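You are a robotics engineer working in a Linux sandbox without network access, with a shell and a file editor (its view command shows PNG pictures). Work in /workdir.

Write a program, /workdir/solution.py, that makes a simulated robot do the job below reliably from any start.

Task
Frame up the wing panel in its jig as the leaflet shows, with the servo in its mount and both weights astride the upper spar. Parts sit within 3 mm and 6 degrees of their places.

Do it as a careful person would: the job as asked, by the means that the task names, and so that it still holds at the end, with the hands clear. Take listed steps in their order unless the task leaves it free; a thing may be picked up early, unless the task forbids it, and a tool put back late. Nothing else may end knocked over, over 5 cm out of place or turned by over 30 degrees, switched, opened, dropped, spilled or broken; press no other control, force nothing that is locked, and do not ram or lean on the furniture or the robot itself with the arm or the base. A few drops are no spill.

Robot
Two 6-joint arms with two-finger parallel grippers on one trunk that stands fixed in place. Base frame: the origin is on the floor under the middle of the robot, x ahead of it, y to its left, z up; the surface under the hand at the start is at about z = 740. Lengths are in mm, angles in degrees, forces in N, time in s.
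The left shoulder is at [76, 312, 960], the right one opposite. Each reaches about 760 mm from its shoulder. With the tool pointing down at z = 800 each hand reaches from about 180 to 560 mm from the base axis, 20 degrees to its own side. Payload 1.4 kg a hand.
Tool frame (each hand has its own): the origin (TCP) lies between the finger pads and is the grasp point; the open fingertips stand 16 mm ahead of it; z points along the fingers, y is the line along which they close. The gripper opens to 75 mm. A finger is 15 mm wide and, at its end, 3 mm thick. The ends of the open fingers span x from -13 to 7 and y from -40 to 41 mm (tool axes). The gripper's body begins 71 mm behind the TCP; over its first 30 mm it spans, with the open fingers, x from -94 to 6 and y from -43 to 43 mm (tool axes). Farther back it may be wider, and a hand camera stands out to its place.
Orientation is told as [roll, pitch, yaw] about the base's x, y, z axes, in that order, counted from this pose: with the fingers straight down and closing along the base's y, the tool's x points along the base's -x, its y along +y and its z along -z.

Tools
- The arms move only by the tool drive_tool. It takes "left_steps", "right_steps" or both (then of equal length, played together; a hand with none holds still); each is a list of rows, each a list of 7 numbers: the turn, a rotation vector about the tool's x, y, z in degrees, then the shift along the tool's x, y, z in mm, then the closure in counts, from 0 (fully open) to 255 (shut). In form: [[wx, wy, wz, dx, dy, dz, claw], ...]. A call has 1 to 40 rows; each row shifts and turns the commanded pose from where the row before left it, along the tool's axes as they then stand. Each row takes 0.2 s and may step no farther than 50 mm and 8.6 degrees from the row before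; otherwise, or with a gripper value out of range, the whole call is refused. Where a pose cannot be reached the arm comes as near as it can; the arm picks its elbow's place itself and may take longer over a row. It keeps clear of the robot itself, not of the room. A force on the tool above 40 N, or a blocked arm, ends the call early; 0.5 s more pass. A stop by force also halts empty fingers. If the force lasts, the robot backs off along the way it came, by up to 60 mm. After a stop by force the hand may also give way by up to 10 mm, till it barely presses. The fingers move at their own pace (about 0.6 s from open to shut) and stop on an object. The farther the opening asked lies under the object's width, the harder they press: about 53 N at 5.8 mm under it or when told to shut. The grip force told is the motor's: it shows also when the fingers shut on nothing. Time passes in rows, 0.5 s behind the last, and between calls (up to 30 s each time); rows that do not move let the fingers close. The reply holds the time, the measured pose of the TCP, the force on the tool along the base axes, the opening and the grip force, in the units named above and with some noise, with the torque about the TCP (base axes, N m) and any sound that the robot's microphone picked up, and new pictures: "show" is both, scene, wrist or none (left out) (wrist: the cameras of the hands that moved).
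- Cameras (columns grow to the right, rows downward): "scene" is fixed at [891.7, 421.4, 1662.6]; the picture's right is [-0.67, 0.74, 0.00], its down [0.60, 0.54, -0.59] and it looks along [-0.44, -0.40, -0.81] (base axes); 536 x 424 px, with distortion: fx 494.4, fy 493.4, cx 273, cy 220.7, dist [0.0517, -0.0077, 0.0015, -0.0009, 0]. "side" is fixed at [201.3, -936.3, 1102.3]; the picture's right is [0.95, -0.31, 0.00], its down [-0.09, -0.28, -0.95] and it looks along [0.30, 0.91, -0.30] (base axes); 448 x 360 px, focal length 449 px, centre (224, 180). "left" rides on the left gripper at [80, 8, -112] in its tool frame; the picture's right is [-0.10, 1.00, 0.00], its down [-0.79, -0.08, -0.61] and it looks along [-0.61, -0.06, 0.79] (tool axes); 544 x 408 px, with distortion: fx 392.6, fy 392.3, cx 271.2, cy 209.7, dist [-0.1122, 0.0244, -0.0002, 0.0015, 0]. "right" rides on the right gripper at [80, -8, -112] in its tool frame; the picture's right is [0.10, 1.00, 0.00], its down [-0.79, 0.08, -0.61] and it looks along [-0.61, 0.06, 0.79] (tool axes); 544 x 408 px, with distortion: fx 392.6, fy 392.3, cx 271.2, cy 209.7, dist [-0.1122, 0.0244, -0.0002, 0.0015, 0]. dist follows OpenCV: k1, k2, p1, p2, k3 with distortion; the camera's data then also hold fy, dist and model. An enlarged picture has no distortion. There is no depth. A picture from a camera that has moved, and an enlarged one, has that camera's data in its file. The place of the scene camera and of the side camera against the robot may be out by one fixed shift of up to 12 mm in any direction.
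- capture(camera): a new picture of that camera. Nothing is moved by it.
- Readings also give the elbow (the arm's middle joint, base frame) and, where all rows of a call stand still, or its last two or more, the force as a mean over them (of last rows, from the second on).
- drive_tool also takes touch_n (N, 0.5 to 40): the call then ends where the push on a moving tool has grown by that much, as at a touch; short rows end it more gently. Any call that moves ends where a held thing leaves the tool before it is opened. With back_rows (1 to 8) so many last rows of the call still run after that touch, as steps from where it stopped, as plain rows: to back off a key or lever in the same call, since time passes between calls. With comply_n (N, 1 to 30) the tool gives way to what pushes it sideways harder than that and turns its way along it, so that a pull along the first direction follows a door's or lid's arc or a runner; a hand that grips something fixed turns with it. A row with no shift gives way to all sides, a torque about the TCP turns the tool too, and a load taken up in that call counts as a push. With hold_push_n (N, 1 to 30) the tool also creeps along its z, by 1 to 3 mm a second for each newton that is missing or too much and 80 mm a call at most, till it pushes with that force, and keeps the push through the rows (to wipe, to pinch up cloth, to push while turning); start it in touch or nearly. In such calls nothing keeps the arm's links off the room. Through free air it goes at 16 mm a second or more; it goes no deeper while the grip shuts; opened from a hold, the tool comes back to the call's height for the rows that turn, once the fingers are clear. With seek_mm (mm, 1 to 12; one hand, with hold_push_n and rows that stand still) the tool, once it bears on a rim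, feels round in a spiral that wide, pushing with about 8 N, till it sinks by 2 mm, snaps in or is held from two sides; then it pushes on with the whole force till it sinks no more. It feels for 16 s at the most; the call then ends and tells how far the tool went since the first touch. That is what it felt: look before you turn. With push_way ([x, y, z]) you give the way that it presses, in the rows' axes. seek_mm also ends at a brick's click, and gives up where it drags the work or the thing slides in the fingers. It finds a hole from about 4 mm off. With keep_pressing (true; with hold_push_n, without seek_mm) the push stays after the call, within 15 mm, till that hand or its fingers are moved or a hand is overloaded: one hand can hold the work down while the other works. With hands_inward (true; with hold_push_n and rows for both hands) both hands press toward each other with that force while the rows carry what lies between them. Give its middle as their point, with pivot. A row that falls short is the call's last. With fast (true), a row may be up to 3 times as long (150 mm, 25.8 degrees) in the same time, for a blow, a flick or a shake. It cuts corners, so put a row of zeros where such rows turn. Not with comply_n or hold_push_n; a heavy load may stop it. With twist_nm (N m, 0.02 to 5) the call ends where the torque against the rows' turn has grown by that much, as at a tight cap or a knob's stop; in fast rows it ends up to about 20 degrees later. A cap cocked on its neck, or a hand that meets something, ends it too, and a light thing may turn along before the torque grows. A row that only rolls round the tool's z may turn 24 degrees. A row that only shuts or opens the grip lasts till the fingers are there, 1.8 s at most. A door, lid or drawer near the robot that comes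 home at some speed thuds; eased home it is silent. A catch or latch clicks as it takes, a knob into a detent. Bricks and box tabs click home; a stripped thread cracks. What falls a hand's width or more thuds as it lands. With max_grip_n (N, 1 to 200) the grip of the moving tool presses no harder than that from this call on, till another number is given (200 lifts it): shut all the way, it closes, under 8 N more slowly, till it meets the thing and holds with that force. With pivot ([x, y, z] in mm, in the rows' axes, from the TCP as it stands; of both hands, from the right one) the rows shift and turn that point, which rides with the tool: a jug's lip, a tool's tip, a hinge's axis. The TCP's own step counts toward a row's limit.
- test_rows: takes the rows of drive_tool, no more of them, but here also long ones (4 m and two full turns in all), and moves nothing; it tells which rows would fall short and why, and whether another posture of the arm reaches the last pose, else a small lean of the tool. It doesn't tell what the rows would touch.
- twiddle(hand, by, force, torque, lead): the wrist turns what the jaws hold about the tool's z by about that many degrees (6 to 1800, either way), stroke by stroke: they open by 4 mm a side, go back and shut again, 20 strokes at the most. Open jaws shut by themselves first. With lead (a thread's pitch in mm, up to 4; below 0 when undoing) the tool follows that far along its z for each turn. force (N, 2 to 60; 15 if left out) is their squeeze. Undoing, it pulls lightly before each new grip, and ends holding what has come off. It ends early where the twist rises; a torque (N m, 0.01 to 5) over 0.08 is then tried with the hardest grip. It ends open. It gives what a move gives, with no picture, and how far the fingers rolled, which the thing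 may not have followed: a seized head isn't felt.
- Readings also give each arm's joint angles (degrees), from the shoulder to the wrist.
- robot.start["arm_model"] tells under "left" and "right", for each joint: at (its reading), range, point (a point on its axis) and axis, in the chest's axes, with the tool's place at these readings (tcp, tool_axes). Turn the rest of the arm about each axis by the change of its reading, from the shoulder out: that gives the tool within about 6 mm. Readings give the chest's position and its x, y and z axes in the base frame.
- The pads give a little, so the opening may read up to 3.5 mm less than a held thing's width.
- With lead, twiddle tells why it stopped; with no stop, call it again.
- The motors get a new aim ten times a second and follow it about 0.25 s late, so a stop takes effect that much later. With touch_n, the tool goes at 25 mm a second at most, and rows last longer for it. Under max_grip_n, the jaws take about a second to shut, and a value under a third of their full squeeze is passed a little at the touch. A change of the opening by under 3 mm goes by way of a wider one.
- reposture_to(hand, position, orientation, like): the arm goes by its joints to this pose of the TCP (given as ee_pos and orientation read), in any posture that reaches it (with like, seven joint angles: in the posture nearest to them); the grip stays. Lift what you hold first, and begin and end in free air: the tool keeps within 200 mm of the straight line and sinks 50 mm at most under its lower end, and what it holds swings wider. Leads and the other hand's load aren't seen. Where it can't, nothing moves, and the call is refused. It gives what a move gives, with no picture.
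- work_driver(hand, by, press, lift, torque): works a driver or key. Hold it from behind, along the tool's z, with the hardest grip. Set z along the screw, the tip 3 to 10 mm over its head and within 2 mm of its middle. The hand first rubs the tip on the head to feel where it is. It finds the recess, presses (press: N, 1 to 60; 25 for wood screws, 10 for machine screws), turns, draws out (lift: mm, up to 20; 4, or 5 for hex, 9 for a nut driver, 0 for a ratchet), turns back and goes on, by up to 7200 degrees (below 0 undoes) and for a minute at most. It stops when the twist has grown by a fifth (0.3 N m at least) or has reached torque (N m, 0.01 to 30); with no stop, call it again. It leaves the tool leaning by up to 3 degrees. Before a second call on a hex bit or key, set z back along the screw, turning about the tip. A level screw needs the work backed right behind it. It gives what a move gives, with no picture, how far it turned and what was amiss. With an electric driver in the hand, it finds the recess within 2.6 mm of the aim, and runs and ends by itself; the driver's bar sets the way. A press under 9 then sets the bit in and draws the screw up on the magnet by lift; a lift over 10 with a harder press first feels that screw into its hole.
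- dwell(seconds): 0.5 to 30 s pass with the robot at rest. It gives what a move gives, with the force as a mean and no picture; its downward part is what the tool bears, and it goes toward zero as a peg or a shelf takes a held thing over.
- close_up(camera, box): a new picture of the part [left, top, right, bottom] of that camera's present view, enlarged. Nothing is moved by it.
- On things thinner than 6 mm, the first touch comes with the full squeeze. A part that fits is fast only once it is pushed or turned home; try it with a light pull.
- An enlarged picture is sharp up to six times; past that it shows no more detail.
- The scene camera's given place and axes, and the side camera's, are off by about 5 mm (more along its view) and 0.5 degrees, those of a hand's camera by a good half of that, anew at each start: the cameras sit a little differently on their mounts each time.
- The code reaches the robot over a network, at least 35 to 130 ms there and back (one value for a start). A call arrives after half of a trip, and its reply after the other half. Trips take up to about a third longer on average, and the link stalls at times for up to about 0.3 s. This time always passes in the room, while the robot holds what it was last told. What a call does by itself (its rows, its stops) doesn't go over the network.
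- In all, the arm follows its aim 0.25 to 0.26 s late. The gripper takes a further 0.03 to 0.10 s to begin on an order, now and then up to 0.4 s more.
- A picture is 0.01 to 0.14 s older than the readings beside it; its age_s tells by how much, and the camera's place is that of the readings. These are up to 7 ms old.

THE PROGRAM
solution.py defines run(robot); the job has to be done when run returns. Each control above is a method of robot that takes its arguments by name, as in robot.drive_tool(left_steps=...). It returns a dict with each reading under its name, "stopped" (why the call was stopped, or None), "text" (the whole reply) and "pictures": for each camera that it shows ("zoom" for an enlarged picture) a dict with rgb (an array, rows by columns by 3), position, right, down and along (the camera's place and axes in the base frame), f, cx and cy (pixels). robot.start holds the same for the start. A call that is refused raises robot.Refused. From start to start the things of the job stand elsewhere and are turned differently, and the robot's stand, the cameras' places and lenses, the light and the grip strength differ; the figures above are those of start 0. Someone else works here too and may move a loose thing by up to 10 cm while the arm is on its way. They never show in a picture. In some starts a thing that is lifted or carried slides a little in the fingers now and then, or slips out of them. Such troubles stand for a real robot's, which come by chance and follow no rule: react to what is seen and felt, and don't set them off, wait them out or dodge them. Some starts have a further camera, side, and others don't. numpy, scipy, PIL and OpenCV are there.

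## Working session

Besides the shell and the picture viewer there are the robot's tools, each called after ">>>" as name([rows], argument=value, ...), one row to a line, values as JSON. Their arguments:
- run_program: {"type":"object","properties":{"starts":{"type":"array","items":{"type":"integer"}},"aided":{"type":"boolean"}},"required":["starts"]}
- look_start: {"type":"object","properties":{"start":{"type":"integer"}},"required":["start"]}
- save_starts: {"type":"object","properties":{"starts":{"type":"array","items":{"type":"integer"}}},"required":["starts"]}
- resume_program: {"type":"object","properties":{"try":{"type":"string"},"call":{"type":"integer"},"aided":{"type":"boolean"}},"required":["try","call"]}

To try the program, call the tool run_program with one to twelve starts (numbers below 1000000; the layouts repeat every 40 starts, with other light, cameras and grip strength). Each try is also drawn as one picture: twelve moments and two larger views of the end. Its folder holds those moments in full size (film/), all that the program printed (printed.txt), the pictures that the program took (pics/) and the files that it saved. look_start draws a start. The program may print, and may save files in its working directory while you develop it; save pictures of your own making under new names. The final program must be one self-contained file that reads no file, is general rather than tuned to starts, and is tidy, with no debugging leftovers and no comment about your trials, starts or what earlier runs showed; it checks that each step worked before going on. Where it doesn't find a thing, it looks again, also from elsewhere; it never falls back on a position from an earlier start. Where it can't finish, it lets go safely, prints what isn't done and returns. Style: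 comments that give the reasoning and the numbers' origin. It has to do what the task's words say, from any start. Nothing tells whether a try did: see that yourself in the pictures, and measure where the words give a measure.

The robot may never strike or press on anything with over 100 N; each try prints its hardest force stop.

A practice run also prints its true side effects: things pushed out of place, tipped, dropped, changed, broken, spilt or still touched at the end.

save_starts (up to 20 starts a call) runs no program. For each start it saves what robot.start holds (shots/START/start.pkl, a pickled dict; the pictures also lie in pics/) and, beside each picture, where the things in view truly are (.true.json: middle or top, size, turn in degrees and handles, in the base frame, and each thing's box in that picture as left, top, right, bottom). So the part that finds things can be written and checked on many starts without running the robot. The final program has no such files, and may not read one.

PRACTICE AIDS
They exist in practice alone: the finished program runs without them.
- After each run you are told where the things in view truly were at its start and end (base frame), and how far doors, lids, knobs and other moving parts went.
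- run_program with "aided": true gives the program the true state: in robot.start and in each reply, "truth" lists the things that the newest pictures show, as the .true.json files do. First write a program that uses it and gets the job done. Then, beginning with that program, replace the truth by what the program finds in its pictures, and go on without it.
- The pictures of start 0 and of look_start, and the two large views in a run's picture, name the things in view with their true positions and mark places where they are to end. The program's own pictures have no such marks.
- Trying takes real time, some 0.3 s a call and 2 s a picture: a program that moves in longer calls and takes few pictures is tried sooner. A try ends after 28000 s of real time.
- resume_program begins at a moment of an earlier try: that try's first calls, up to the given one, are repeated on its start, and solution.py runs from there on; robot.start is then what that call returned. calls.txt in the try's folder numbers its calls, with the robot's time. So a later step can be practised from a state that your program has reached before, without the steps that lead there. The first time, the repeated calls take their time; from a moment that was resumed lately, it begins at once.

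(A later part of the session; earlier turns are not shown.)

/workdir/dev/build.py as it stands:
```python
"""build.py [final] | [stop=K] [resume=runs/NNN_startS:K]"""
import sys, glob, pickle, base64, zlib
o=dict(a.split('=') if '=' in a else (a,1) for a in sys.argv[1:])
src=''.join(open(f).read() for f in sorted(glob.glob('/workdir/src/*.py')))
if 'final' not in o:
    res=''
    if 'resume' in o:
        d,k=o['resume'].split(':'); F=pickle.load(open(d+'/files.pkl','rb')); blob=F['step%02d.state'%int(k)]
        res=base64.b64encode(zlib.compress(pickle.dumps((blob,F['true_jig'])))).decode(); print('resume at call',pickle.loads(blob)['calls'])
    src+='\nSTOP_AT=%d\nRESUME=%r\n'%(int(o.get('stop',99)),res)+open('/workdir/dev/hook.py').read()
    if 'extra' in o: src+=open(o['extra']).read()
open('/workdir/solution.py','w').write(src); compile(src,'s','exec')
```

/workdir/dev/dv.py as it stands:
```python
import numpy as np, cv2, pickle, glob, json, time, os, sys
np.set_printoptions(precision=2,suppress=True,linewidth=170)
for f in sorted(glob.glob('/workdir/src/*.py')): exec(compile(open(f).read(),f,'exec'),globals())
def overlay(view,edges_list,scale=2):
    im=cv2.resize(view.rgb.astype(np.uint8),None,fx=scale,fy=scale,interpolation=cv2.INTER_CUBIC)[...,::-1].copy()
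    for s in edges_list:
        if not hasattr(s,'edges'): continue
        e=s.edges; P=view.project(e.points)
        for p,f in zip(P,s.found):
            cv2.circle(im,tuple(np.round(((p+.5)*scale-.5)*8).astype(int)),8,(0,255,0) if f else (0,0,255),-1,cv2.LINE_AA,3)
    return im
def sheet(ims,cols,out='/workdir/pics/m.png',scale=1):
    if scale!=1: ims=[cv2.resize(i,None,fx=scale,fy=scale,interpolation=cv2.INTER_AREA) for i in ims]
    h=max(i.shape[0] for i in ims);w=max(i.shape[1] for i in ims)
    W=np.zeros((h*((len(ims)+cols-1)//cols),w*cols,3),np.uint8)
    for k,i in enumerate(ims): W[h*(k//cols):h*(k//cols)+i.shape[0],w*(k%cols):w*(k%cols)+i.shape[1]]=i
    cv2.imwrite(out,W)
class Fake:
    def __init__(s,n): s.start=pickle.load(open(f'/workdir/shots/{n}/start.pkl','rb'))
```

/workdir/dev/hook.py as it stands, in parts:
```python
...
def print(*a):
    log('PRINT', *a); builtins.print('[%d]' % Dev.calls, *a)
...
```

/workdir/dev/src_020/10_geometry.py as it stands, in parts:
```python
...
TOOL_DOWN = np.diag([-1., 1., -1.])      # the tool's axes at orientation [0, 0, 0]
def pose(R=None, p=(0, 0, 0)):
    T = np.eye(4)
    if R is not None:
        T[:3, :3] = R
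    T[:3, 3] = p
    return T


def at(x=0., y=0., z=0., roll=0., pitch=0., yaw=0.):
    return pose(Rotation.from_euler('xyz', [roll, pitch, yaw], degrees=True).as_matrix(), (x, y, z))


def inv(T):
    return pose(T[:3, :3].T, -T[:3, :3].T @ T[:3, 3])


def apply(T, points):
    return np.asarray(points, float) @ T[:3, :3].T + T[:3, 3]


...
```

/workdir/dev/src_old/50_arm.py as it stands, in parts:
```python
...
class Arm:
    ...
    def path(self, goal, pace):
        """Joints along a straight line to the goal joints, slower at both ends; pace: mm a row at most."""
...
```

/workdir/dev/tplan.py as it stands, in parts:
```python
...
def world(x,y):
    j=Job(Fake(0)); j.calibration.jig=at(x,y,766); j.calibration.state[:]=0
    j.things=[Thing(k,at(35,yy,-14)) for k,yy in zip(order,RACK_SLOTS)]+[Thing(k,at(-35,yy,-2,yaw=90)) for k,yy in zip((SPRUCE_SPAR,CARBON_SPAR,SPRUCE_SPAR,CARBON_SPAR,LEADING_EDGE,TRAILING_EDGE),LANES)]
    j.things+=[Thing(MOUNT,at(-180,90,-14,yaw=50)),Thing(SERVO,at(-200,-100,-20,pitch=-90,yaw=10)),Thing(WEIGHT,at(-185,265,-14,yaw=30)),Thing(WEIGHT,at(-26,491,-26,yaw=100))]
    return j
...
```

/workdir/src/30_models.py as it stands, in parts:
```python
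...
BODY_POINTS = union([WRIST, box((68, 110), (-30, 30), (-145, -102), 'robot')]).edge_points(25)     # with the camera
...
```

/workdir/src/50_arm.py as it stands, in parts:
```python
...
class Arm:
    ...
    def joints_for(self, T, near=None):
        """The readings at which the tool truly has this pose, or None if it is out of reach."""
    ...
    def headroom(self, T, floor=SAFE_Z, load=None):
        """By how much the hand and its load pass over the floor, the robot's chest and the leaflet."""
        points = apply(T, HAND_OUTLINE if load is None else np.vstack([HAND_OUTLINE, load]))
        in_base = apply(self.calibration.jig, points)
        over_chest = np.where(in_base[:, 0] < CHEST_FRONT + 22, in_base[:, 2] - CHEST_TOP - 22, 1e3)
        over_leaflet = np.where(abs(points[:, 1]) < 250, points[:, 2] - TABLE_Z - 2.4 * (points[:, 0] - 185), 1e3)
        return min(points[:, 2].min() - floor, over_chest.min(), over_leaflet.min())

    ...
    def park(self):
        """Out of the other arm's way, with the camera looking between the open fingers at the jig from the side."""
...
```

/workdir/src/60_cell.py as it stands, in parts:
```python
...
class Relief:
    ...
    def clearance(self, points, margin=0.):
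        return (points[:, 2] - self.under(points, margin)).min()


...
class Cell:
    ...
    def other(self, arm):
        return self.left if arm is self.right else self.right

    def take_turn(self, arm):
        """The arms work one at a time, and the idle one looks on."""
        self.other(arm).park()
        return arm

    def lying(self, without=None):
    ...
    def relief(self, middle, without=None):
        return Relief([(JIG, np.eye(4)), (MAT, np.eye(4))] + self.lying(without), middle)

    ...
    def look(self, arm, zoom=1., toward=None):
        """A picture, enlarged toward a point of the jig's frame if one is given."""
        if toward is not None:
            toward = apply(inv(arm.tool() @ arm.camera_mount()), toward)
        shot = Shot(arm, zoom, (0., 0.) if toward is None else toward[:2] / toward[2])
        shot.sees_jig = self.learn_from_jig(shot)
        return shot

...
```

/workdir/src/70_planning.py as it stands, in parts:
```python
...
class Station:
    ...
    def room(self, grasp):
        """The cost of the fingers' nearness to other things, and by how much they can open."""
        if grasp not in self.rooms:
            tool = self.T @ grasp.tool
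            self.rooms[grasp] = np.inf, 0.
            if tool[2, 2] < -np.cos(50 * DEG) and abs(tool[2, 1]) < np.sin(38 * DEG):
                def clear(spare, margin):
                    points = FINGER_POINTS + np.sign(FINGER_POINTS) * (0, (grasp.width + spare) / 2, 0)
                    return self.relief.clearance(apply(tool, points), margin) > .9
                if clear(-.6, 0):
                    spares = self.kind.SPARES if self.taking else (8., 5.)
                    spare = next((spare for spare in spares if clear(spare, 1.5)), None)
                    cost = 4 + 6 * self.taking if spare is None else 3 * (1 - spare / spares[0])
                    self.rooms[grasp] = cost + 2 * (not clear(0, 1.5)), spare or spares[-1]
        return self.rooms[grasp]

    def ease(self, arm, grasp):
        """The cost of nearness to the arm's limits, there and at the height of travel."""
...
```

```bash
cd /workdir && python3 - <<'E'
p='src/60_cell.py'; s=open(p).read()
s=s.replace('''        self.other(arm).park()
        return arm
''','''        if not self.other(arm).parked:
            self.other(arm).park()
            self.look(self.other(arm), 1.8, (0, 0, 0))      # its close-ups need a good first guess
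        return arm
''')
open(p,'w').write(s)
p='src/70_planning.py'; s=open(p).read()
s=s.replace("                if clear(-.6, 0):\n","                if clear(-.6, 0) and self.relief.clearance(apply(tool, BODY_POINTS), 10) > 3:\n")
open(p,'w').write(s)
E
python3 dev/build.py stop=10; (python3 dev/tplan.py "[(517,-160),(517,-10),(417,-110)]" > /tmp/a.txt & python3 dev/tplan.py "[(467,-160),(467,-10),(417,-60)]" > /tmp/b.txt; wait); cat /tmp/a.txt /tmp/b.txt
python3 - <<'E'
import sys; sys.path.insert(0,'/workdir/dev')
from tplan import *
for x,y in (517,-160),(517,-10),(417,-110),(417,-60),(467,-160):
    j=world(x,y)
    for arm in j.arms:
        X,Y = 290, 430 if arm.side == 'left' else -470
        ahead, aside = apply(j.calibration.jig, (0, 50, 0))[:2] - (X, Y)
        T=inv(j.calibration.jig) @ at(X, Y, 940, 0, -28, np.degrees(np.arctan2(aside, ahead))) @ pose(TOOL_DOWN)
        C=T@arm.mount
        print(x,y,arm.side,'%.1f %.1f'%(arm.ease(T),arm.headroom(T)),arm.joints_for(T).round(),[np.degrees(np.arctan(apply(inv(C),p)[:2]/apply(inv(C),p)[2])).round() for p in ((0,-156,0),(0,156,40),(35,425,10),(-35,-414,0))])
E
```

```text
(517, -160) 18 s lower spa:R(0,19,3.0)p-15 y90 c2.2 | brown 1:L(-30,0,23.0)p-30 y0 c9.5 | brown 2:L(-30,0,13.0)p-30 y0 c1.5 | orange 6:R(-30,0,13.0)p-45 y0 c2.2 | orange 5:L(-30,0,13.0)p-45 y0 c2.1>76 R(-30,0,13.0)p-15 y0 c1.1 | balsa 9:R(-30,0,23.0)p-30 y0 c10.1 | balsa 8:R(-30,0,13.0)p-45 y0 c3.9 | balsa 7:L(-30,0,13.0)p-45 y0 c2.1>76 R(-30,0,13.0)p-15 y0 c1.0 | balsa 4:L(-30,0,13.0)p-45 y0 c2.4 | balsa 3:L(-30,0,13.0)p-45 y0 c2.1 | leading e:R(0,-19,3.0)p-15 y-90 c3.3 | trailing :FAIL | front car:R(0,19,-2.0)p-15 y90 c0.9 | rear carb:R(0,19,-2.0)p-15 y90 c1.6 | upper spa:R(0,19,-2.0)p-15 y90 c1.0 | servo mou:R(0,0,6.0)p0 y-90 c2.8 | servo:FAIL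 | weight by:R(0,1,12.1)p-15 y90 c1.5 | weight by:L(-0,-2,12.4)p-30 y-90 c1.6>-15 R(0,0,12.0)p0 y-90 c0.7
(517, -10) 23 s lower spa:R(0,19,3.0)p-15 y90 c2.7 | brown 1:L(-30,0,21.0)p-15 y0 c8.3 | brown 2:L(-30,0,13.0)p-15 y0 c1.1 | orange 6:L(-30,0,13.0)p-30 y0 c1.6 | orange 5:L(-30,0,13.0)p-30 y0 c1.4 | balsa 9:L(-30,0,13.0)p-45 y0 c2.1>-76 R(-30,0,21.0)p-15 y0 c8.4 | balsa 8:L(-30,0,13.0)p-45 y0 c2.4 | balsa 7:L(-30,0,13.0)p-45 y0 c2.1 | balsa 4:L(-30,0,13.0)p-30 y0 c1.3 | balsa 3:L(-30,0,13.0)p-15 y0 c1.2 | leading e:FAIL | trailing :FAIL | front car:R(0,19,-2.0)p-15 y90 c1.1 | rear carb:R(0,57,0.0)p-30 y90 c3.3 | upper spa:R(0,19,-2.0)p-15 y90 c1.4 | servo mou:R(0,0,6.1)p-30 y90 c8.7 | servo:FAIL | weight by:L(-0,-1,12.1)p-15 y-90 c1.1 | weight by:L(-0,-2,12.9)p-45 y-90 c3.1
(417, -110) 23 s lower spa:R(0,19,3.0)p-15 y90 c2.0 | brown 1:L(-30,0,21.0)p-15 y0 c8.1 | brown 2:L(-30,0,13.0)p-15 y0 c0.8 | orange 6:R(-30,0,13.0)p-30 y0 c1.8 | orange 5:L(-30,0,13.0)p-30 y0 c1.4 | balsa 9:R(-30,0,23.0)p-30 y0 c9.6 | balsa 8:R(-30,0,13.0)p-45 y0 c3.2 | balsa 7:L(-30,0,13.0)p-45 y0 c2.9 | balsa 4:L(-30,0,13.0)p-15 y0 c1.1 | balsa 3:L(-30,0,13.0)p-15 y0 c0.9 | leading e:R(0,-57,4.5)p0 y-90 c8.0 | trailing :R(0,-19,-2.0)p0 y-90 c1.6 | front car:R(0,19,-2.0)p0 y90 c0.7 | rear carb:R(0,19,-2.0)p0 y90 c0.8 | upper spa:R(0,19,-2.0)p0 y90 c0.7 | servo mou:FAIL | servo:FAIL | weight by:L(0,2,12.4)p30 y-90 c2.8>165 L(-0,-1,12.1)p-15 y-90 c0.8 | weight by:L(-0,-2,12.9)p-45 y-90 c3.0
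(467, -160) 11 s lower spa:R(0,19,3.0)p-15 y90 c2.1 | brown 1:L(-30,0,21.0)p-15 y0 c8.5 | brown 2:L(-30,0,13.0)p-30 y0 c1.3 | orange 6:R(-30,0,13.0)p-30 y0 c1.6 | orange 5:L(-30,0,13.0)p-45 y0 c2.6 | balsa 9:R(-30,0,23.0)p-30 y0 c9.5 | balsa 8:R(-30,0,13.0)p-45 y0 c2.4 | balsa 7:R(-30,0,13.0)p-45 y0 c3.3 | balsa 4:L(-30,0,13.0)p-45 y0 c2.2 | balsa 3:L(-30,0,13.0)p-30 y0 c1.5 | leading e:R(0,-57,3.0)p-15 y-90 c3.6 | trailing :R(0,19,-2.0)p0 y-90 c1.5 | front car:R(0,19,-2.0)p0 y90 c0.8 | rear carb:R(0,19,-2.0)p-15 y90 c1.0 | upper spa:R(0,19,-2.0)p0 y90 c0.8 | servo mou:R(0,0,6.0)p0 y90 c2.6 | servo:FAIL | weight by:R(0,1,12.1)p-15 y90 c1.1 | weight by:L(-0,-2,12.4)p-30 y-90 c1.4>-15 R(0,0,12.0)p0 y90 c0.6
(467, -10) 18 s lower spa:R(0,19,3.0)p-15 y90 c2.2 | brown 1:L(-30,0,21.0)p-15 y0 c8.1 | brown 2:L(-30,0,13.0)p-15 y0 c0.8 | orange 6:L(-30,0,13.0)p-30 y0 c1.3 | orange 5:L(-30,0,13.0)p-15 y0 c1.1 | balsa 9:L(-30,0,13.0)p-15 y0 c1.0>38 R(-30,0,21.0)p-15 y0 c8.5 | balsa 8:L(-30,0,13.0)p-45 y0 c2.2 | balsa 7:L(-30,0,13.0)p-30 y0 c1.5 | balsa 4:L(-30,0,13.0)p-15 y0 c0.9 | balsa 3:L(-30,0,13.0)p-15 y0 c0.9 | leading e:FAIL | trailing :R(0,-57,-2.0)p0 y-90 c3.3 | front car:R(0,19,-2.0)p-15 y90 c0.9 | rear carb:R(0,19,-2.0)p-15 y90 c1.6 | upper spa:R(0,19,-2.0)p-15 y90 c1.0 | servo mou:R(0,0,6.0)p-15 y90 c3.1 | servo:FAIL | weight by:L(0,0,12.0)p0 y-90 c0.8 | weight by:L(-0,-2,12.9)p-45 y-90 c2.2
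(417, -60) 19 s lower spa:R(0,19,3.0)p-15 y90 c2.1 | brown 1:L(-30,0,21.0)p-15 y0 c8.0 | brown 2:L(-30,0,13.0)p-15 y0 c0.8 | orange 6:L(-30,0,13.0)p-30 y0 c1.4 | orange 5:L(-30,0,13.0)p-15 y0 c1.0 | balsa 9:L(-30,0,13.0)p-15 y0 c0.8>76 R(-30,0,21.0)p-15 y0 c8.2 | balsa 8:L(-30,0,13.0)p-45 y0 c2.6 | balsa 7:L(-30,0,13.0)p-30 y0 c1.7 | balsa 4:L(-30,0,13.0)p-15 y0 c0.9 | balsa 3:L(-30,0,13.0)p-15 y0 c0.8 | leading e:FAIL | trailing :R(0,-19,-2.0)p15 y-90 c2.4 | front car:R(0,19,-2.0)p0 y90 c0.7 | rear carb:R(0,19,-2.0)p-15 y90 c0.9 | upper spa:R(0,19,-2.0)p0 y90 c0.8 | servo mou:FAIL | servo:FAIL | weight by:L(0,2,12.4)p30 y90 c4.8 | weight by:L(-0,-2,12.9)p-45 y-90 c2.4
517 -160 left -9.0 97.5 [ -38.    3.  111.   74.   63. -107.] [array([-1., 10.]), array([7., 6.]), array([24., -8.]), array([-7., 13.])]
517 -160 right 14.5 97.5 [ -44.    7.  106.   73.   63. -104.] [array([-16.,  -9.]), array([2., 8.]), array([ 7., 11.]), array([-45., -40.])]
517 -10 left 17.4 97.5 [-38.   1. 113.  71.  62. -99.] [array([-4.,  7.]), array([8., 2.]), array([ 34., -19.]), array([-11.,  11.])]
517 -10 right 5.7 97.5 [ -44.    9.  104.   77.   64. -112.] [array([-11.,  -2.]), array([-1., 10.]), array([ 3., 12.]), array([-27., -22.])]
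417 -110 left -9.0 97.5 [ -37.    5.  109.   78.   64. -115.] [array([-0.,  9.]), array([6., 4.]), array([ 21., -17.]), array([-4., 12.])]Traceback (most recent call last):
  File "<stdin>", line 10, in <module>
AttributeError: 'NoneType' object has no attribute 'round'
```

```bash
cd /workdir && cat > /tmp/obs.py <<'E'
import sys; sys.path.insert(0,'/workdir/dev')
from tplan import *
import itertools
W=[world(x,y) for x,y in ((517,-160),(517,-10),(417,-110),(417,-60),(467,-160),(467,-10))]
for side,sg in (('left',1),('right',-1)):
    res=[]
    for X,Y,Z,pitch,yaw in itertools.product((-190,-150),(400,440),(170,200),(-40,),(45,55)):
        es=[];ang=[]
        for j in W:
            arm=getattr(j,side); T=at(X,sg*Y,Z,0,pitch,-sg*yaw)@pose(TOOL_DOWN); C=T@arm.mount
            es.append(min(arm.ease(T),arm.headroom(T)))
        ang=[np.degrees(np.arctan(apply(inv(C),p)[:2]/apply(inv(C),p)[2])).round().tolist() for p in ((-80,-156*sg,50),(90,-156*sg,50),(-80,156*sg,0),(90,156*sg,0))]
        res.append((round(min(es),1),X,Y,Z,pitch,yaw,np.round(es).tolist(),C[:3,3].round().tolist(),ang))
    for r in sorted(res,reverse=True)[:5]: print(side,r)
E
python3 /tmp/obs.py
```

```text
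left (np.float64(28.4), -150, 400, 170, -40, 45, [46.0, 39.0, 28.0, 28.0, 38.0, 34.0], [-239.0, 501.0, 204.0], [[-27.0, -0.0], [-15.0, 1.0], [-16.0, -16.0], [1.0, -11.0]])
left (np.float64(27.0), -150, 440, 170, -40, 45, [48.0, 33.0, 28.0, 27.0, 39.0, 28.0], [-239.0, 541.0, 204.0], [[-28.0, 1.0], [-16.0, 2.0], [-19.0, -14.0], [-2.0, -9.0]])
left (np.float64(25.2), -150, 400, 200, -40, 45, [48.0, 32.0, 33.0, 25.0, 44.0, 27.0], [-239.0, 501.0, 234.0], [[-27.0, -3.0], [-15.0, -1.0], [-16.0, -19.0], [1.0, -14.0]])
left (np.float64(25.2), -150, 400, 170, -40, 55, [49.0, 29.0, 28.0, 26.0, 41.0, 25.0], [-220.0, 515.0, 204.0], [[-19.0, 0.0], [-7.0, 1.0], [-10.0, -15.0], [8.0, -12.0]])
left (np.float64(22.6), -190, 400, 170, -40, 45, [39.0, 35.0, 28.0, 23.0, 28.0, 28.0], [-279.0, 501.0, 204.0], [[-24.0, 0.0], [-12.0, 1.0], [-12.0, -15.0], [4.0, -10.0]])
right (np.float64(9.5), -150, 400, 170, -40, 45, [12.0, 36.0, 10.0, 17.0, 10.0, 31.0], [-239.0, -500.0, 204.0], [[27.0, -0.0], [15.0, 1.0], [16.0, -16.0], [-1.0, -11.0]])
right (np.float64(3.0), -150, 400, 200, -40, 45, [5.0, 29.0, 6.0, 11.0, 3.0, 24.0], [-239.0, -500.0, 234.0], [[27.0, -3.0], [15.0, -1.0], [16.0, -19.0], [-1.0, -14.0]])
right (np.float64(2.6), -150, 440, 170, -40, 45, [3.0, 30.0, 5.0, 11.0, 3.0, 25.0], [-239.0, -540.0, 204.0], [[28.0, 1.0], [16.0, 2.0], [18.0, -14.0], [2.0, -9.0]])
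right (np.float64(1.1), -190, 400, 170, -40, 45, [10.0, 32.0, 1.0, 7.0, 6.0, 25.0], [-279.0, -500.0, 204.0], [[24.0, 0.0], [12.0, 1.0], [12.0, -15.0], [-5.0, -10.0]])
right (np.float64(0.5), -190, 400, 200, -40, 45, [3.0, 25.0, 1.0, 5.0, 0.0, 18.0], [-279.0, -500.0, 234.0], [[24.0, -2.0], [12.0, -1.0], [12.0, -18.0], [-4.0, -13.0]])
```

```bash
cd /workdir; wc -l src/* dev/*.py; cat src/00_head* src/10_geometry* src/20_vision*
```

```text
     8 src/00_head.py
    84 src/10_geometry.py
   370 src/20_vision.py
   113 src/30_models.py
    98 src/35_kinds.py
   139 src/40_chain.py
   201 src/50_arm.py
   259 src/60_cell.py
   199 src/65_finding.py
   123 src/70_planning.py
   119 src/80_handling.py
   104 src/90_job.py
    46 dev/alib.py
    12 dev/build.py
    19 dev/dv.py
    19 dev/exp_cal.py
    33 dev/exp_dither.py
    44 dev/exp_glide.py
    22 dev/exp_jit.py
    78 dev/exp_meas.py
    22 dev/exp_prof.py
    30 dev/exp_ramp.py
    38 dev/exp_survey.py
    45 dev/fitarm.py
    26 dev/fitarm2.py
    32 dev/fitbench.py
    39 dev/fitfinger.py
    53 dev/fitjig.py
    42 dev/fitrib.py
    28 dev/fitservo.py
    22 dev/fitsmall.py
    31 dev/fitstrip.py
   167 dev/hook.py
    25 dev/hyst.py
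    16 dev/ov.py
    20 dev/plan.py
    26 dev/rl.py
     7 dev/show.py
    23 dev/tplan.py
     2 dev/v0.py
    38 dev/xlib.py
  2822 total
"""Frames up a model wing panel in its jig, in the order of the leaflet."""
from functools import reduce

import cv2
import numpy as np
from scipy.spatial.transform import Rotation


# ======================================================================================
# Poses.  A pose is a 4x4 matrix in mm; a twist is (turn vector in rad, shift in mm).
# ======================================================================================

DEG = np.pi / 180
UP = np.array([0., 0., 1.])
TOOL_DOWN = np.diag([-1., 1., -1.])      # the tool's axes at orientation [0, 0, 0]


def pose(R=None, p=(0, 0, 0)):
    T = np.eye(4)
    if R is not None:
        T[:3, :3] = R
    T[:3, 3] = p
    return T


def at(x=0., y=0., z=0., roll=0., pitch=0., yaw=0.):
    return pose(Rotation.from_euler('xyz', [roll, pitch, yaw], degrees=True).as_matrix(), (x, y, z))


def inv(T):
    return pose(T[:3, :3].T, -T[:3, :3].T @ T[:3, 3])


def apply(T, points):
    return np.asarray(points, float) @ T[:3, :3].T + T[:3, 3]


def turn(vector):
    return cv2.Rodrigues(np.asarray(vector, float))[0]


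def turn_vector(R):
    return Rotation.from_matrix(R).as_rotvec()


def from_twist(t):
    return pose(turn(t[:3]), t[3:])


def to_twist(T):
    return np.r_[turn_vector(T[:3, :3]), T[:3, 3]]


def cross_matrix(v):
    return np.array([[0, -v[2], v[1]], [v[2], 0, -v[0]], [-v[1], v[0], 0]])


def adjoint(T):
    """Carries a twist from the frame T into the frame that T is given in."""
    A = np.zeros((6, 6))
    A[:3, :3] = A[3:, 3:] = T[:3, :3]
    A[3:, :3] = cross_matrix(T[:3, 3]) @ T[:3, :3]
    return A


def spread(degrees, mm):
    """Covariance of a twist from its standard deviations (one number, or one per axis)."""
    return np.diag(np.r_[np.ones(3) * degrees * DEG, np.ones(3) * mm] ** 2)


def carried(T, cov):
    A = adjoint(T)
    return A @ cov @ A.T


def shifted(T, by):
    return pose(T[:3, :3], T[:3, 3] + by)


def heading(T):
    return np.degrees(np.arctan2(T[1, 0], T[0, 0]))


def tilt(T):
    return np.degrees(np.arccos(np.clip(T[2, 2], -1, 1)))


def gap(A, B):
    """Distance (mm) and angle (degrees) between two poses."""
    t = to_twist(inv(A) @ B)
    return np.linalg.norm(t[3:]), np.degrees(np.linalg.norm(t[:3]))

# ======================================================================================
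# Seeing.  Every thing is a polyhedron.  It is drawn at its expected pose, the picture is
# searched across each drawn edge for a step of the expected colours, and the pose is
# moved until drawn and found edges agree.
# ======================================================================================

# Per paint: warmth = log(red / blue) and log brightness of a face turned upward.  Only
# their differences across an edge are used, so exposure and colour cast drop out.
PAINTS = dict(unknown=(0., 0.), plate=(-.15, -.45), mat=(-.05, -.1), blue=(-.9, -.45), spruce=(.6, .2),
              balsa=(.4, .35), brown=(.85, -.4), orange=(1.4, -.2), red=(1.2, -.45), brass=(1.2, .1),
              black=(0., -1.3), white=(0., .35), robot=(0., -1.4))
PAINT = {name: i for i, name in enumerate(PAINTS)}
PAINT_LOOK = np.array(list(PAINTS.values()))


class Solid:
    """Corners, faces (corner lists, anticlockwise from outside) and a paint for each face."""

    def __init__(self, corners, faces, paints):
        self.corners, self.faces, self.paints = np.array(corners, float), faces, np.array(paints)
        normals, edges, waiting = [], [], {}
        for i, face in enumerate(faces):
            p = self.corners[face]
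            n = np.cross(p - p[0], np.roll(p, -1, 0) - p[0]).sum(0)
            normals.append(n / max(np.linalg.norm(n), 1e-9))
            for a, b in zip(face, face[1:] + face[:1]):
                if (b, a) in waiting:
                    edges.append((a, b, i, waiting.pop((b, a))))
                else:
                    waiting[a, b] = i
        self.normals, self.edges = np.array(normals), np.array(edges)
        self.anchors = self.corners[[face[0] for face in faces]]
        longest = max(map(len, faces))
        self.padded = np.array([face + face[:1] * (longest - len(face)) for face in faces])

    def edge_points(self, spacing):
        return np.vstack([np.linspace(a, b, int(np.linalg.norm(b - a) / spacing) + 2)
                          for a, b in self.corners[self.edges[:, :2]]])


def prism(outline, axis, low, high, paint):
    """An outline in the two other axes (in x, y, z order), drawn out along the given axis."""
    outline = np.array(outline, float)
    x, y = outline.T
    if (x @ np.roll(y, -1) > y @ np.roll(x, -1)) == (axis == 1):
        outline = outline[::-1]
    n = len(outline)
    corners = np.vstack([np.insert(outline, axis, end, 1) for end in (low, high)])
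    faces = [list(range(n))[::-1], list(range(n, 2 * n))]
    faces += [[i, (i + 1) % n, (i + 1) % n + n, i + n] for i in range(n)]
    return Solid(corners, faces, [PAINT[paint]] * len(faces))


def loft(rings, paint):
    """A solid through a row of outlines that have the same number of corners."""
    n, corners = len(rings[0]), np.vstack(rings)
    faces = [list(range(n))[::-1], list(range(len(corners) - n, len(corners)))]
    faces += [[k + i, k + (i + 1) % n, k + (i + 1) % n + n, k + i + n]
              for k in range(0, len(corners) - n, n) for i in range(n)]
    solid = Solid(corners, faces, [PAINT[paint]] * len(faces))
    outward = solid.normals[0] @ (corners[0] - corners.mean(0)) > 0
    return solid if outward else Solid(corners, [face[::-1] for face in faces], solid.paints)


def box(x, y, z, paint):
    return prism([(x[0], y[0]), (x[1], y[0]), (x[1], y[1]), (x[0], y[1])], 2, *z, paint)


def union(solids):
    corners, faces, paints = [], [], []
    for s in solids:
        faces += [[i + len(corners) for i in face] for face in s.faces]
        corners += list(s.corners)
        paints += list(s.paints)
    return Solid(corners, faces, paints)


def moved(solid, T):
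    return Solid(apply(T, solid.corners), solid.faces, solid.paints)


class View:
    """An enlarged picture (those have no distortion) with its camera's data."""

    def __init__(self, picture):
        self.rgb = picture['rgb'].astype(np.float32)
        self.f, self.centre = picture['f'], np.array([picture['cx'], picture['cy']])
        self.height, self.width = self.rgb.shape[:2]
        axes = np.array([picture['right'], picture['down'], picture['along']]).T
        self.told = pose(Rotation.from_matrix(axes).as_matrix(), picture['position'])
        self.smooth = cv2.GaussianBlur(self.rgb, (0, 0), .7)

    def project(self, points):
        """Pixels of points in the camera's frame."""
        return points[..., :2] / np.maximum(points[..., 2:], 1e-3) * self.f + self.centre

    def rays(self, pixels):
        flat = (np.asarray(pixels, float) - self.centre) / self.f
        return np.concatenate([flat, np.ones_like(flat[..., :1])], -1)

    def hues(self):
        """log(red / green), log(blue / green) and brightness, with the grey surroundings made neutral."""
        rgb = self.smooth + 12
        hues = np.log(rgb[..., ::2] / rgb[..., 1:2])
        some, grey = hues[::4, ::4][rgb[::4, ::4, 1] > 70], np.zeros(2)
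        for _ in range(4):
            weight = np.exp(-((some - grey) ** 2).sum(1) / .03)
            grey = weight @ some / (weight.sum() + 1e-9)
        return hues[..., 0] - grey[0], hues[..., 1] - grey[1], self.smooth.mean(2)

    def colours(self, pixels):
        pixels = pixels.astype(np.float32)
        return cv2.remap(self.smooth, pixels[..., 0], pixels[..., 1], cv2.INTER_CUBIC,
                         borderMode=cv2.BORDER_REPLICATE)


def warmth_and_light(rgb):
    rgb = np.maximum(rgb, 0) + 12          # the offset keeps the grain of dark pixels out
    return np.stack([np.log(rgb[..., 0] / rgb[..., 2]), np.log(rgb.mean(-1))], -1)


def clip_near(p, near=15.):
    """The part of a polygon that lies in front of the camera."""
    kept = []
    for a, b in zip(p, np.roll(p, -1, 0)):
        if a[2] >= near:
            kept.append(a)
        if (a[2] >= near) != (b[2] >= near):
            kept.append(a + (b - a) * (near - a[2]) / (b[2] - a[2]))
    return np.array(kept)


class Drawing:
    """Depth-buffer drawing of (solid, pose in the camera's frame) pairs, over a backdrop if one is given."""

    def __init__(self, view, things, up, backdrop=None):
        shape, self.view, self.up = (view.height, view.width), view, up
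        if backdrop is None:
            self.nearness, self.face = np.zeros(shape, np.float32), np.zeros(shape, np.int32)     # nearness: 1 / depth
            looks, paints = [np.zeros((1, 2))], [[PAINT['unknown']]]
        else:
            self.nearness, self.face = backdrop.nearness.copy(), backdrop.face.copy()
            looks, paints = [backdrop.looks], [backdrop.paints]
        columns = ((np.arange(view.width) - view.centre[0]) / view.f).astype(np.float32)
        rows = ((np.arange(view.height) - view.centre[1]) / view.f).astype(np.float32)[:, None]
        first = self.first = len(looks[0])      # faces from this number on are not the backdrop's
        for solid, T in things:
            corners, normals = apply(T, solid.corners), solid.normals @ T[:3, :3].T
            offsets = (apply(T, solid.anchors) * normals).sum(1)
            pixels = view.project(corners)
            spans = pixels[solid.padded]
            in_view = (spans.max(1) > 0).all(1) & (spans.min(1) < shape[::-1]).all(1)
            for i in np.flatnonzero((offsets < -1e-3) & in_view):
                face = solid.faces[i]
                outline = pixels[face]
                if corners[face, 2].min() < 15:
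                    cut = clip_near(corners[face])
                    if len(cut) < 3:
                        continue
                    outline = view.project(cut)
                x0, y0 = np.maximum(outline.min(0), 0).astype(int)
                x1, y1 = np.minimum(outline.max(0) + 2, shape[::-1]).astype(int)
                if x1 <= x0 or y1 <= y0:
                    continue
                inside = np.zeros((y1 - y0, x1 - x0), np.uint8)
                cv2.fillPoly(inside, [np.round((outline - (x0, y0)) * 8).astype(np.int32)], 1, shift=3)
                a, b, c = normals[i] / offsets[i]
                nearness = np.minimum(a * columns[x0:x1] + (b * rows[y0:y1] + c),
                                      1 / max(corners[face, 2].min(), 15))
                front = (inside > 0) & (nearness > self.nearness[y0:y1, x0:x1])
                self.nearness[y0:y1, x0:x1][front] = nearness[front]
                self.face[y0:y1, x0:x1][front] = first + i
            look = PAINT_LOOK[solid.paints].copy()
            look[:, 1] -= .55 * (1 - np.maximum(normals @ up, 0))     # upright faces get less light
            looks.append(look)
            paints.append(solid.paints)
            first += len(look)
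        self.looks, self.paints = np.concatenate(looks), np.concatenate(paints)
        self.paint = self.paints[self.face]


class Edges:
    """Points on a solid's visible edges, each with the colour steps found across it."""

    CANDIDATES = 3

    def __init__(self, view, drawing, solid, T, reach, spacing=5, margin=5):
        self.view, self.T = view, T
        self.sample(view, drawing, solid, T, spacing, margin)
        if len(self.points):
            self.search(view, int(np.ceil(reach)))

    def sample(self, view, drawing, solid, T, spacing, margin):
        corners, normals = apply(T, solid.corners), solid.normals @ T[:3, :3].T
        facing = (apply(T, solid.anchors) * normals).sum(1) < 0
        e = solid.edges[facing[solid.edges[:, 2]] | facing[solid.edges[:, 3]]]
        a, b = corners[e[:, 0]], corners[e[:, 1]]
        depth = np.maximum((a[:, 2] + b[:, 2]) / 2, 60)
        length = np.minimum(np.linalg.norm(b - a, axis=1) * view.f / depth,
                            np.linalg.norm(view.project(b) - view.project(a), axis=1))
        count = np.where(length > 4, np.maximum(length // spacing, 1), 0).astype(int)
        which = np.repeat(np.arange(len(e)), count)
        share = (np.arange(len(which)) - np.repeat(np.cumsum(count) - count, count) + 1) / (count[which] + 1)
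        points = a[which] + (b - a)[which] * share[:, None]
        pixels = view.project(points)
        along = view.project(points + (b - a)[which] * 1e-3) - pixels
        along /= np.maximum(np.linalg.norm(along, axis=1, keepdims=True), 1e-12)
        across = along[:, ::-1] * (-1, 1)
        keep = (points[:, 2] > 20) & (pixels > 5).all(1) & (pixels < (view.width - 6, view.height - 6)).all(1)
        keep = np.flatnonzero(keep)
        sides = [tuple(np.round(pixels[keep] + across[keep] * s).astype(int).T[::-1]) for s in (-1.8, 0, 1.8)]
        in_front = 1 / np.maximum(drawing.nearness[sides[1]], 1e-9) > points[keep, 2] * (1 - 4 / view.f) - .5
        size = 2 * margin + 1
        by_robot = cv2.dilate((drawing.paint == PAINT['robot']).astype(np.uint8), np.ones((size, size)))
        step = drawing.looks[drawing.face[sides[2]]] - drawing.looks[drawing.face[sides[0]]]
        step /= (.25, .6)                  # how much each of the two varies within one paint
        good = in_front & (np.linalg.norm(step, axis=1) > .75) & (by_robot[sides[1]] == 0)
        keep = keep[good]
        own = [(drawing.face[side] >= drawing.first) * 1. for side in sides[::2]]
        self.step, self.edge, self.outward = step[good], which[keep], (own[0] - own[1])[good]
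        self.points, self.pixels, self.across = points[keep], pixels[keep], across[keep]

    def search(self, view, reach):
        offsets = np.arange(-reach - 3, reach + 4)
        line = self.pixels[:, None] + self.across[:, None] * offsets[:, None]
        sideways = self.across[:, None, ::-1] * (-1, 1)
        rgb = sum(view.colours(line + sideways * s) for s in (-1.2, 0, 1.2)) / 3
        look = warmth_and_light(rgb) / (.25, .6)
        found = look[:, 5:-1] - look[:, 1:-5]
        match = (found * self.step[:, None]).sum(2) / (self.step ** 2).sum(1)[:, None]
        slope = rgb[:, 3:-1] - rgb[:, 1:-3]
        strength = np.hypot(1.5 * (slope[..., 0] - slope[..., 2]), .7 * slope.mean(2))
        before, here, after = strength[:, :-2], strength[:, 1:-1], strength[:, 2:]
        inside = ((line[:, 3:-3] > 2) & (line[:, 3:-3] < (view.width - 3, view.height - 3))).all(2)
        score = ((here >= before) & (here > after) & inside) * np.clip((match - .15) / .4, 0, 1)
        score = score * np.clip(here / 14, 0, 1)
        peak = offsets[3:-3] + .5 * (before - after) / np.minimum(before - 2 * here + after, -1e-6)
        best = np.argsort(-score + 1e-3 * abs(offsets[3:-3]), 1)[:, :self.CANDIDATES]
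        self.score = np.take_along_axis(score, best, 1)
        self.offset = np.where(self.score > 0, np.take_along_axis(peak, best, 1), 1e3)

    def jacobian(self):
        """Pixels across each edge for a twist of the solid in its own frame."""
        p, n = self.points, self.across
        g = np.c_[n, -(n * p[:, :2]).sum(1) / p[:, 2]] * (self.view.f / p[:, 2:])
        return np.c_[np.cross(p, g), g] @ adjoint(self.T)

    def noise(self, found):
        """Covariance (pixels) of the found offsets.

        Errors along one edge go together, most of all where a corner is rounded between two faces.
        Bright faces bleed into dark ones, and the model may be a little too thick or thin: without
        these two, a thin part's width would pass for its distance.
        """
        edge, outward, darkward = self.edge[found], self.outward[found], np.sign(self.step[found, 1])
        per_mm = self.view.f / self.points[found, 2]
        along_edge = np.hypot(.2, np.where(outward == 0, .25, .06) * per_mm)
        return (.45 ** 2 * np.eye(len(edge)) + np.outer(along_edge, along_edge) * (edge == edge[:, None])
                + .25 ** 2 * np.outer(darkward, darkward) + .08 ** 2 * np.outer(outward * per_mm, outward * per_mm))

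    def weigh(self, moves, blur):
        """For expected moves across the edges: each point's weight, found offset and likelihood."""
        near = self.score * np.exp(-.5 * np.minimum(((self.offset - moves[..., None]) / blur) ** 2, 60))
        total = near.sum(-1)
        offset = (near * self.offset).sum(-1) / np.maximum(total, 1e-12)
        return total / (total + .15), offset, np.log1p(near.max(-1) / .15)


class Sighting:
    """A fitted pose, the covariance of its twist, and the share and count of edge points found."""

    def __init__(self, T, cov, share=0., count=0, information=None):
        self.T, self.cov, self.share, self.count = T, cov, share, count
        self.information = np.zeros((6, 6)) if information is None else information

    def good(self, share=.5, count=25):
        return self.share >= share and self.count >= count

    def merit(self):
        """Edge points found less those missed."""
        return self.count * (2 - 1 / max(self.share, .05))


def track(backdrop, solid, T, cov):
    """Fits the pose (in the camera's frame) of a solid expected at T with twist covariance cov.

    The backdrop is the drawing of all else that is in view.
    """
    view, expected, stiffness, reach = backdrop.view, T, np.linalg.inv(cov), None
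    result = Sighting(T, cov)
    for stage in range(3):
        drawing = Drawing(view, [(solid, T)], backdrop.up, backdrop)
        if reach is None:
            edges = Edges(view, drawing, solid, T, 0)
            if len(edges.points) < 8:
                return result
            J = edges.jacobian()
            reach = np.clip(2.8 * np.sqrt(np.percentile(((J @ cov) * J).sum(1), 90)), 4, 45)
        edges = Edges(view, drawing, solid, T, reach)
        if len(edges.points) < 8:
            return result
        J, prior = edges.jacobian(), to_twist(inv(T) @ expected)
        # While it searches, all the points together count as 60 independent ones at most.
        worth = min(.5, 60 / len(J))
        twists = np.zeros((1, 6))
        if reach > 5:                      # a wide search has false minima: start from many poses
            draws = np.random.default_rng(0).normal(size=(int(4 * reach), 6))
            twists = np.vstack([twists, draws @ np.linalg.cholesky(cov).T * (1.2 if stage == 0 else .1)])
        pairs = (J[:, :, None] * J[:, None]).reshape(-1, 36)
        for blur in np.geomspace(np.clip(reach / 4, 1.5, 7), .7, 9):
            weight, offset, fit = edges.weigh(twists @ J.T, blur)
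            weight = weight * worth / (.6 * blur) ** 2
            information = (weight @ pairs).reshape(-1, 6, 6)
            twists = np.linalg.solve(information + stiffness,
                                     ((weight * offset) @ J + stiffness @ prior)[..., None])[..., 0]
            if len(twists) > 8:
                merit = fit.sum(1) * worth - .5 * (((twists - prior) @ stiffness) * (twists - prior)).sum(1)
                twists = twists[np.argsort(-merit)[:max(8, int(.6 * len(twists)))]]
        weight, offset, fit = edges.weigh(twists @ J.T, 1.)
        merit = fit.sum(1) * worth - .5 * (((twists - prior) @ stiffness) * (twists - prior)).sum(1)
        best = np.argmax(merit)
        found = weight[best] > .5
        trust = np.linalg.solve(edges.noise(found), J[found]).T
        information = trust @ J[found]
        twist = np.linalg.solve(information + stiffness, trust @ offset[best, found] + stiffness @ prior)
        T, move = T @ from_twist(twist), abs(J @ twist).max()
        result = Sighting(T, np.linalg.inv(information + stiffness), found.mean(), found.sum(), information)
        result.edges, result.found = edges, found
        if move < 1.5:
            break
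        reach = np.clip(move / 3, 4, 8)
    return result


def blobs(mask, smallest):
    """The pixels (column, row) of each connected patch of a mask."""
    count, labels, stats, _ = cv2.connectedComponentsWithStats(mask.astype(np.uint8))
    return [np.argwhere(labels == i)[:, ::-1] for i in range(1, count) if stats[i, cv2.CC_STAT_AREA] >= smallest]


def match_spots(view, spots, points, T, cov):
    """Poses, best first, that lay a solid's points over spots in the picture: a coarse but wide search."""
    stiffness, blur = np.linalg.inv(cov), 7 * view.f / apply(T, points.mean(0))[2]     # 7 mm in pixels

    def pair(P, blur):
        misses = spots[:, None] - view.project(apply(P, points))
        nearest = (misses ** 2).sum(2).argmin(1)
        misses = misses[np.arange(len(spots)), nearest]
        return nearest, misses, np.exp(-.5 * (misses ** 2).sum(1) / blur ** 2)

    draws = np.random.default_rng(0).normal(size=(1500, 6)) @ np.linalg.cholesky(cov).T
    starts = sorted((T @ from_twist(t) for t in draws), key=lambda P: -pair(P, 1.5 * blur)[2].sum())
    found = []
    for P in starts[:60]:
        for width in blur * np.geomspace(1.5, .5, 7):
            nearest, misses, weight = pair(P, width)
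            p = apply(P, points[nearest])
            J = []
            for n in np.eye(2):
                g = np.c_[np.tile(n, (len(p), 1)), -(p[:, :2] @ n) / p[:, 2]] * (view.f / p[:, 2:])
                J.append(np.c_[np.cross(p, g), g] @ adjoint(P))
            J, weight, prior = np.vstack(J), np.tile(weight, 2) / width ** 2, to_twist(inv(P) @ T)
            P = P @ from_twist(np.linalg.solve((J.T * weight) @ J + stiffness,
                                               (J.T * weight) @ misses.T.ravel() + stiffness @ prior))
        found.append((pair(P, blur / 2)[2].sum() - .1 * prior @ stiffness @ prior, P))
    distinct = []
    for _, P in sorted(found, key=lambda item: -item[0]):
        if all(gap(P, other)[0] > 15 for other in distinct):
            distinct.append(P)
    return distinct[:3]
```

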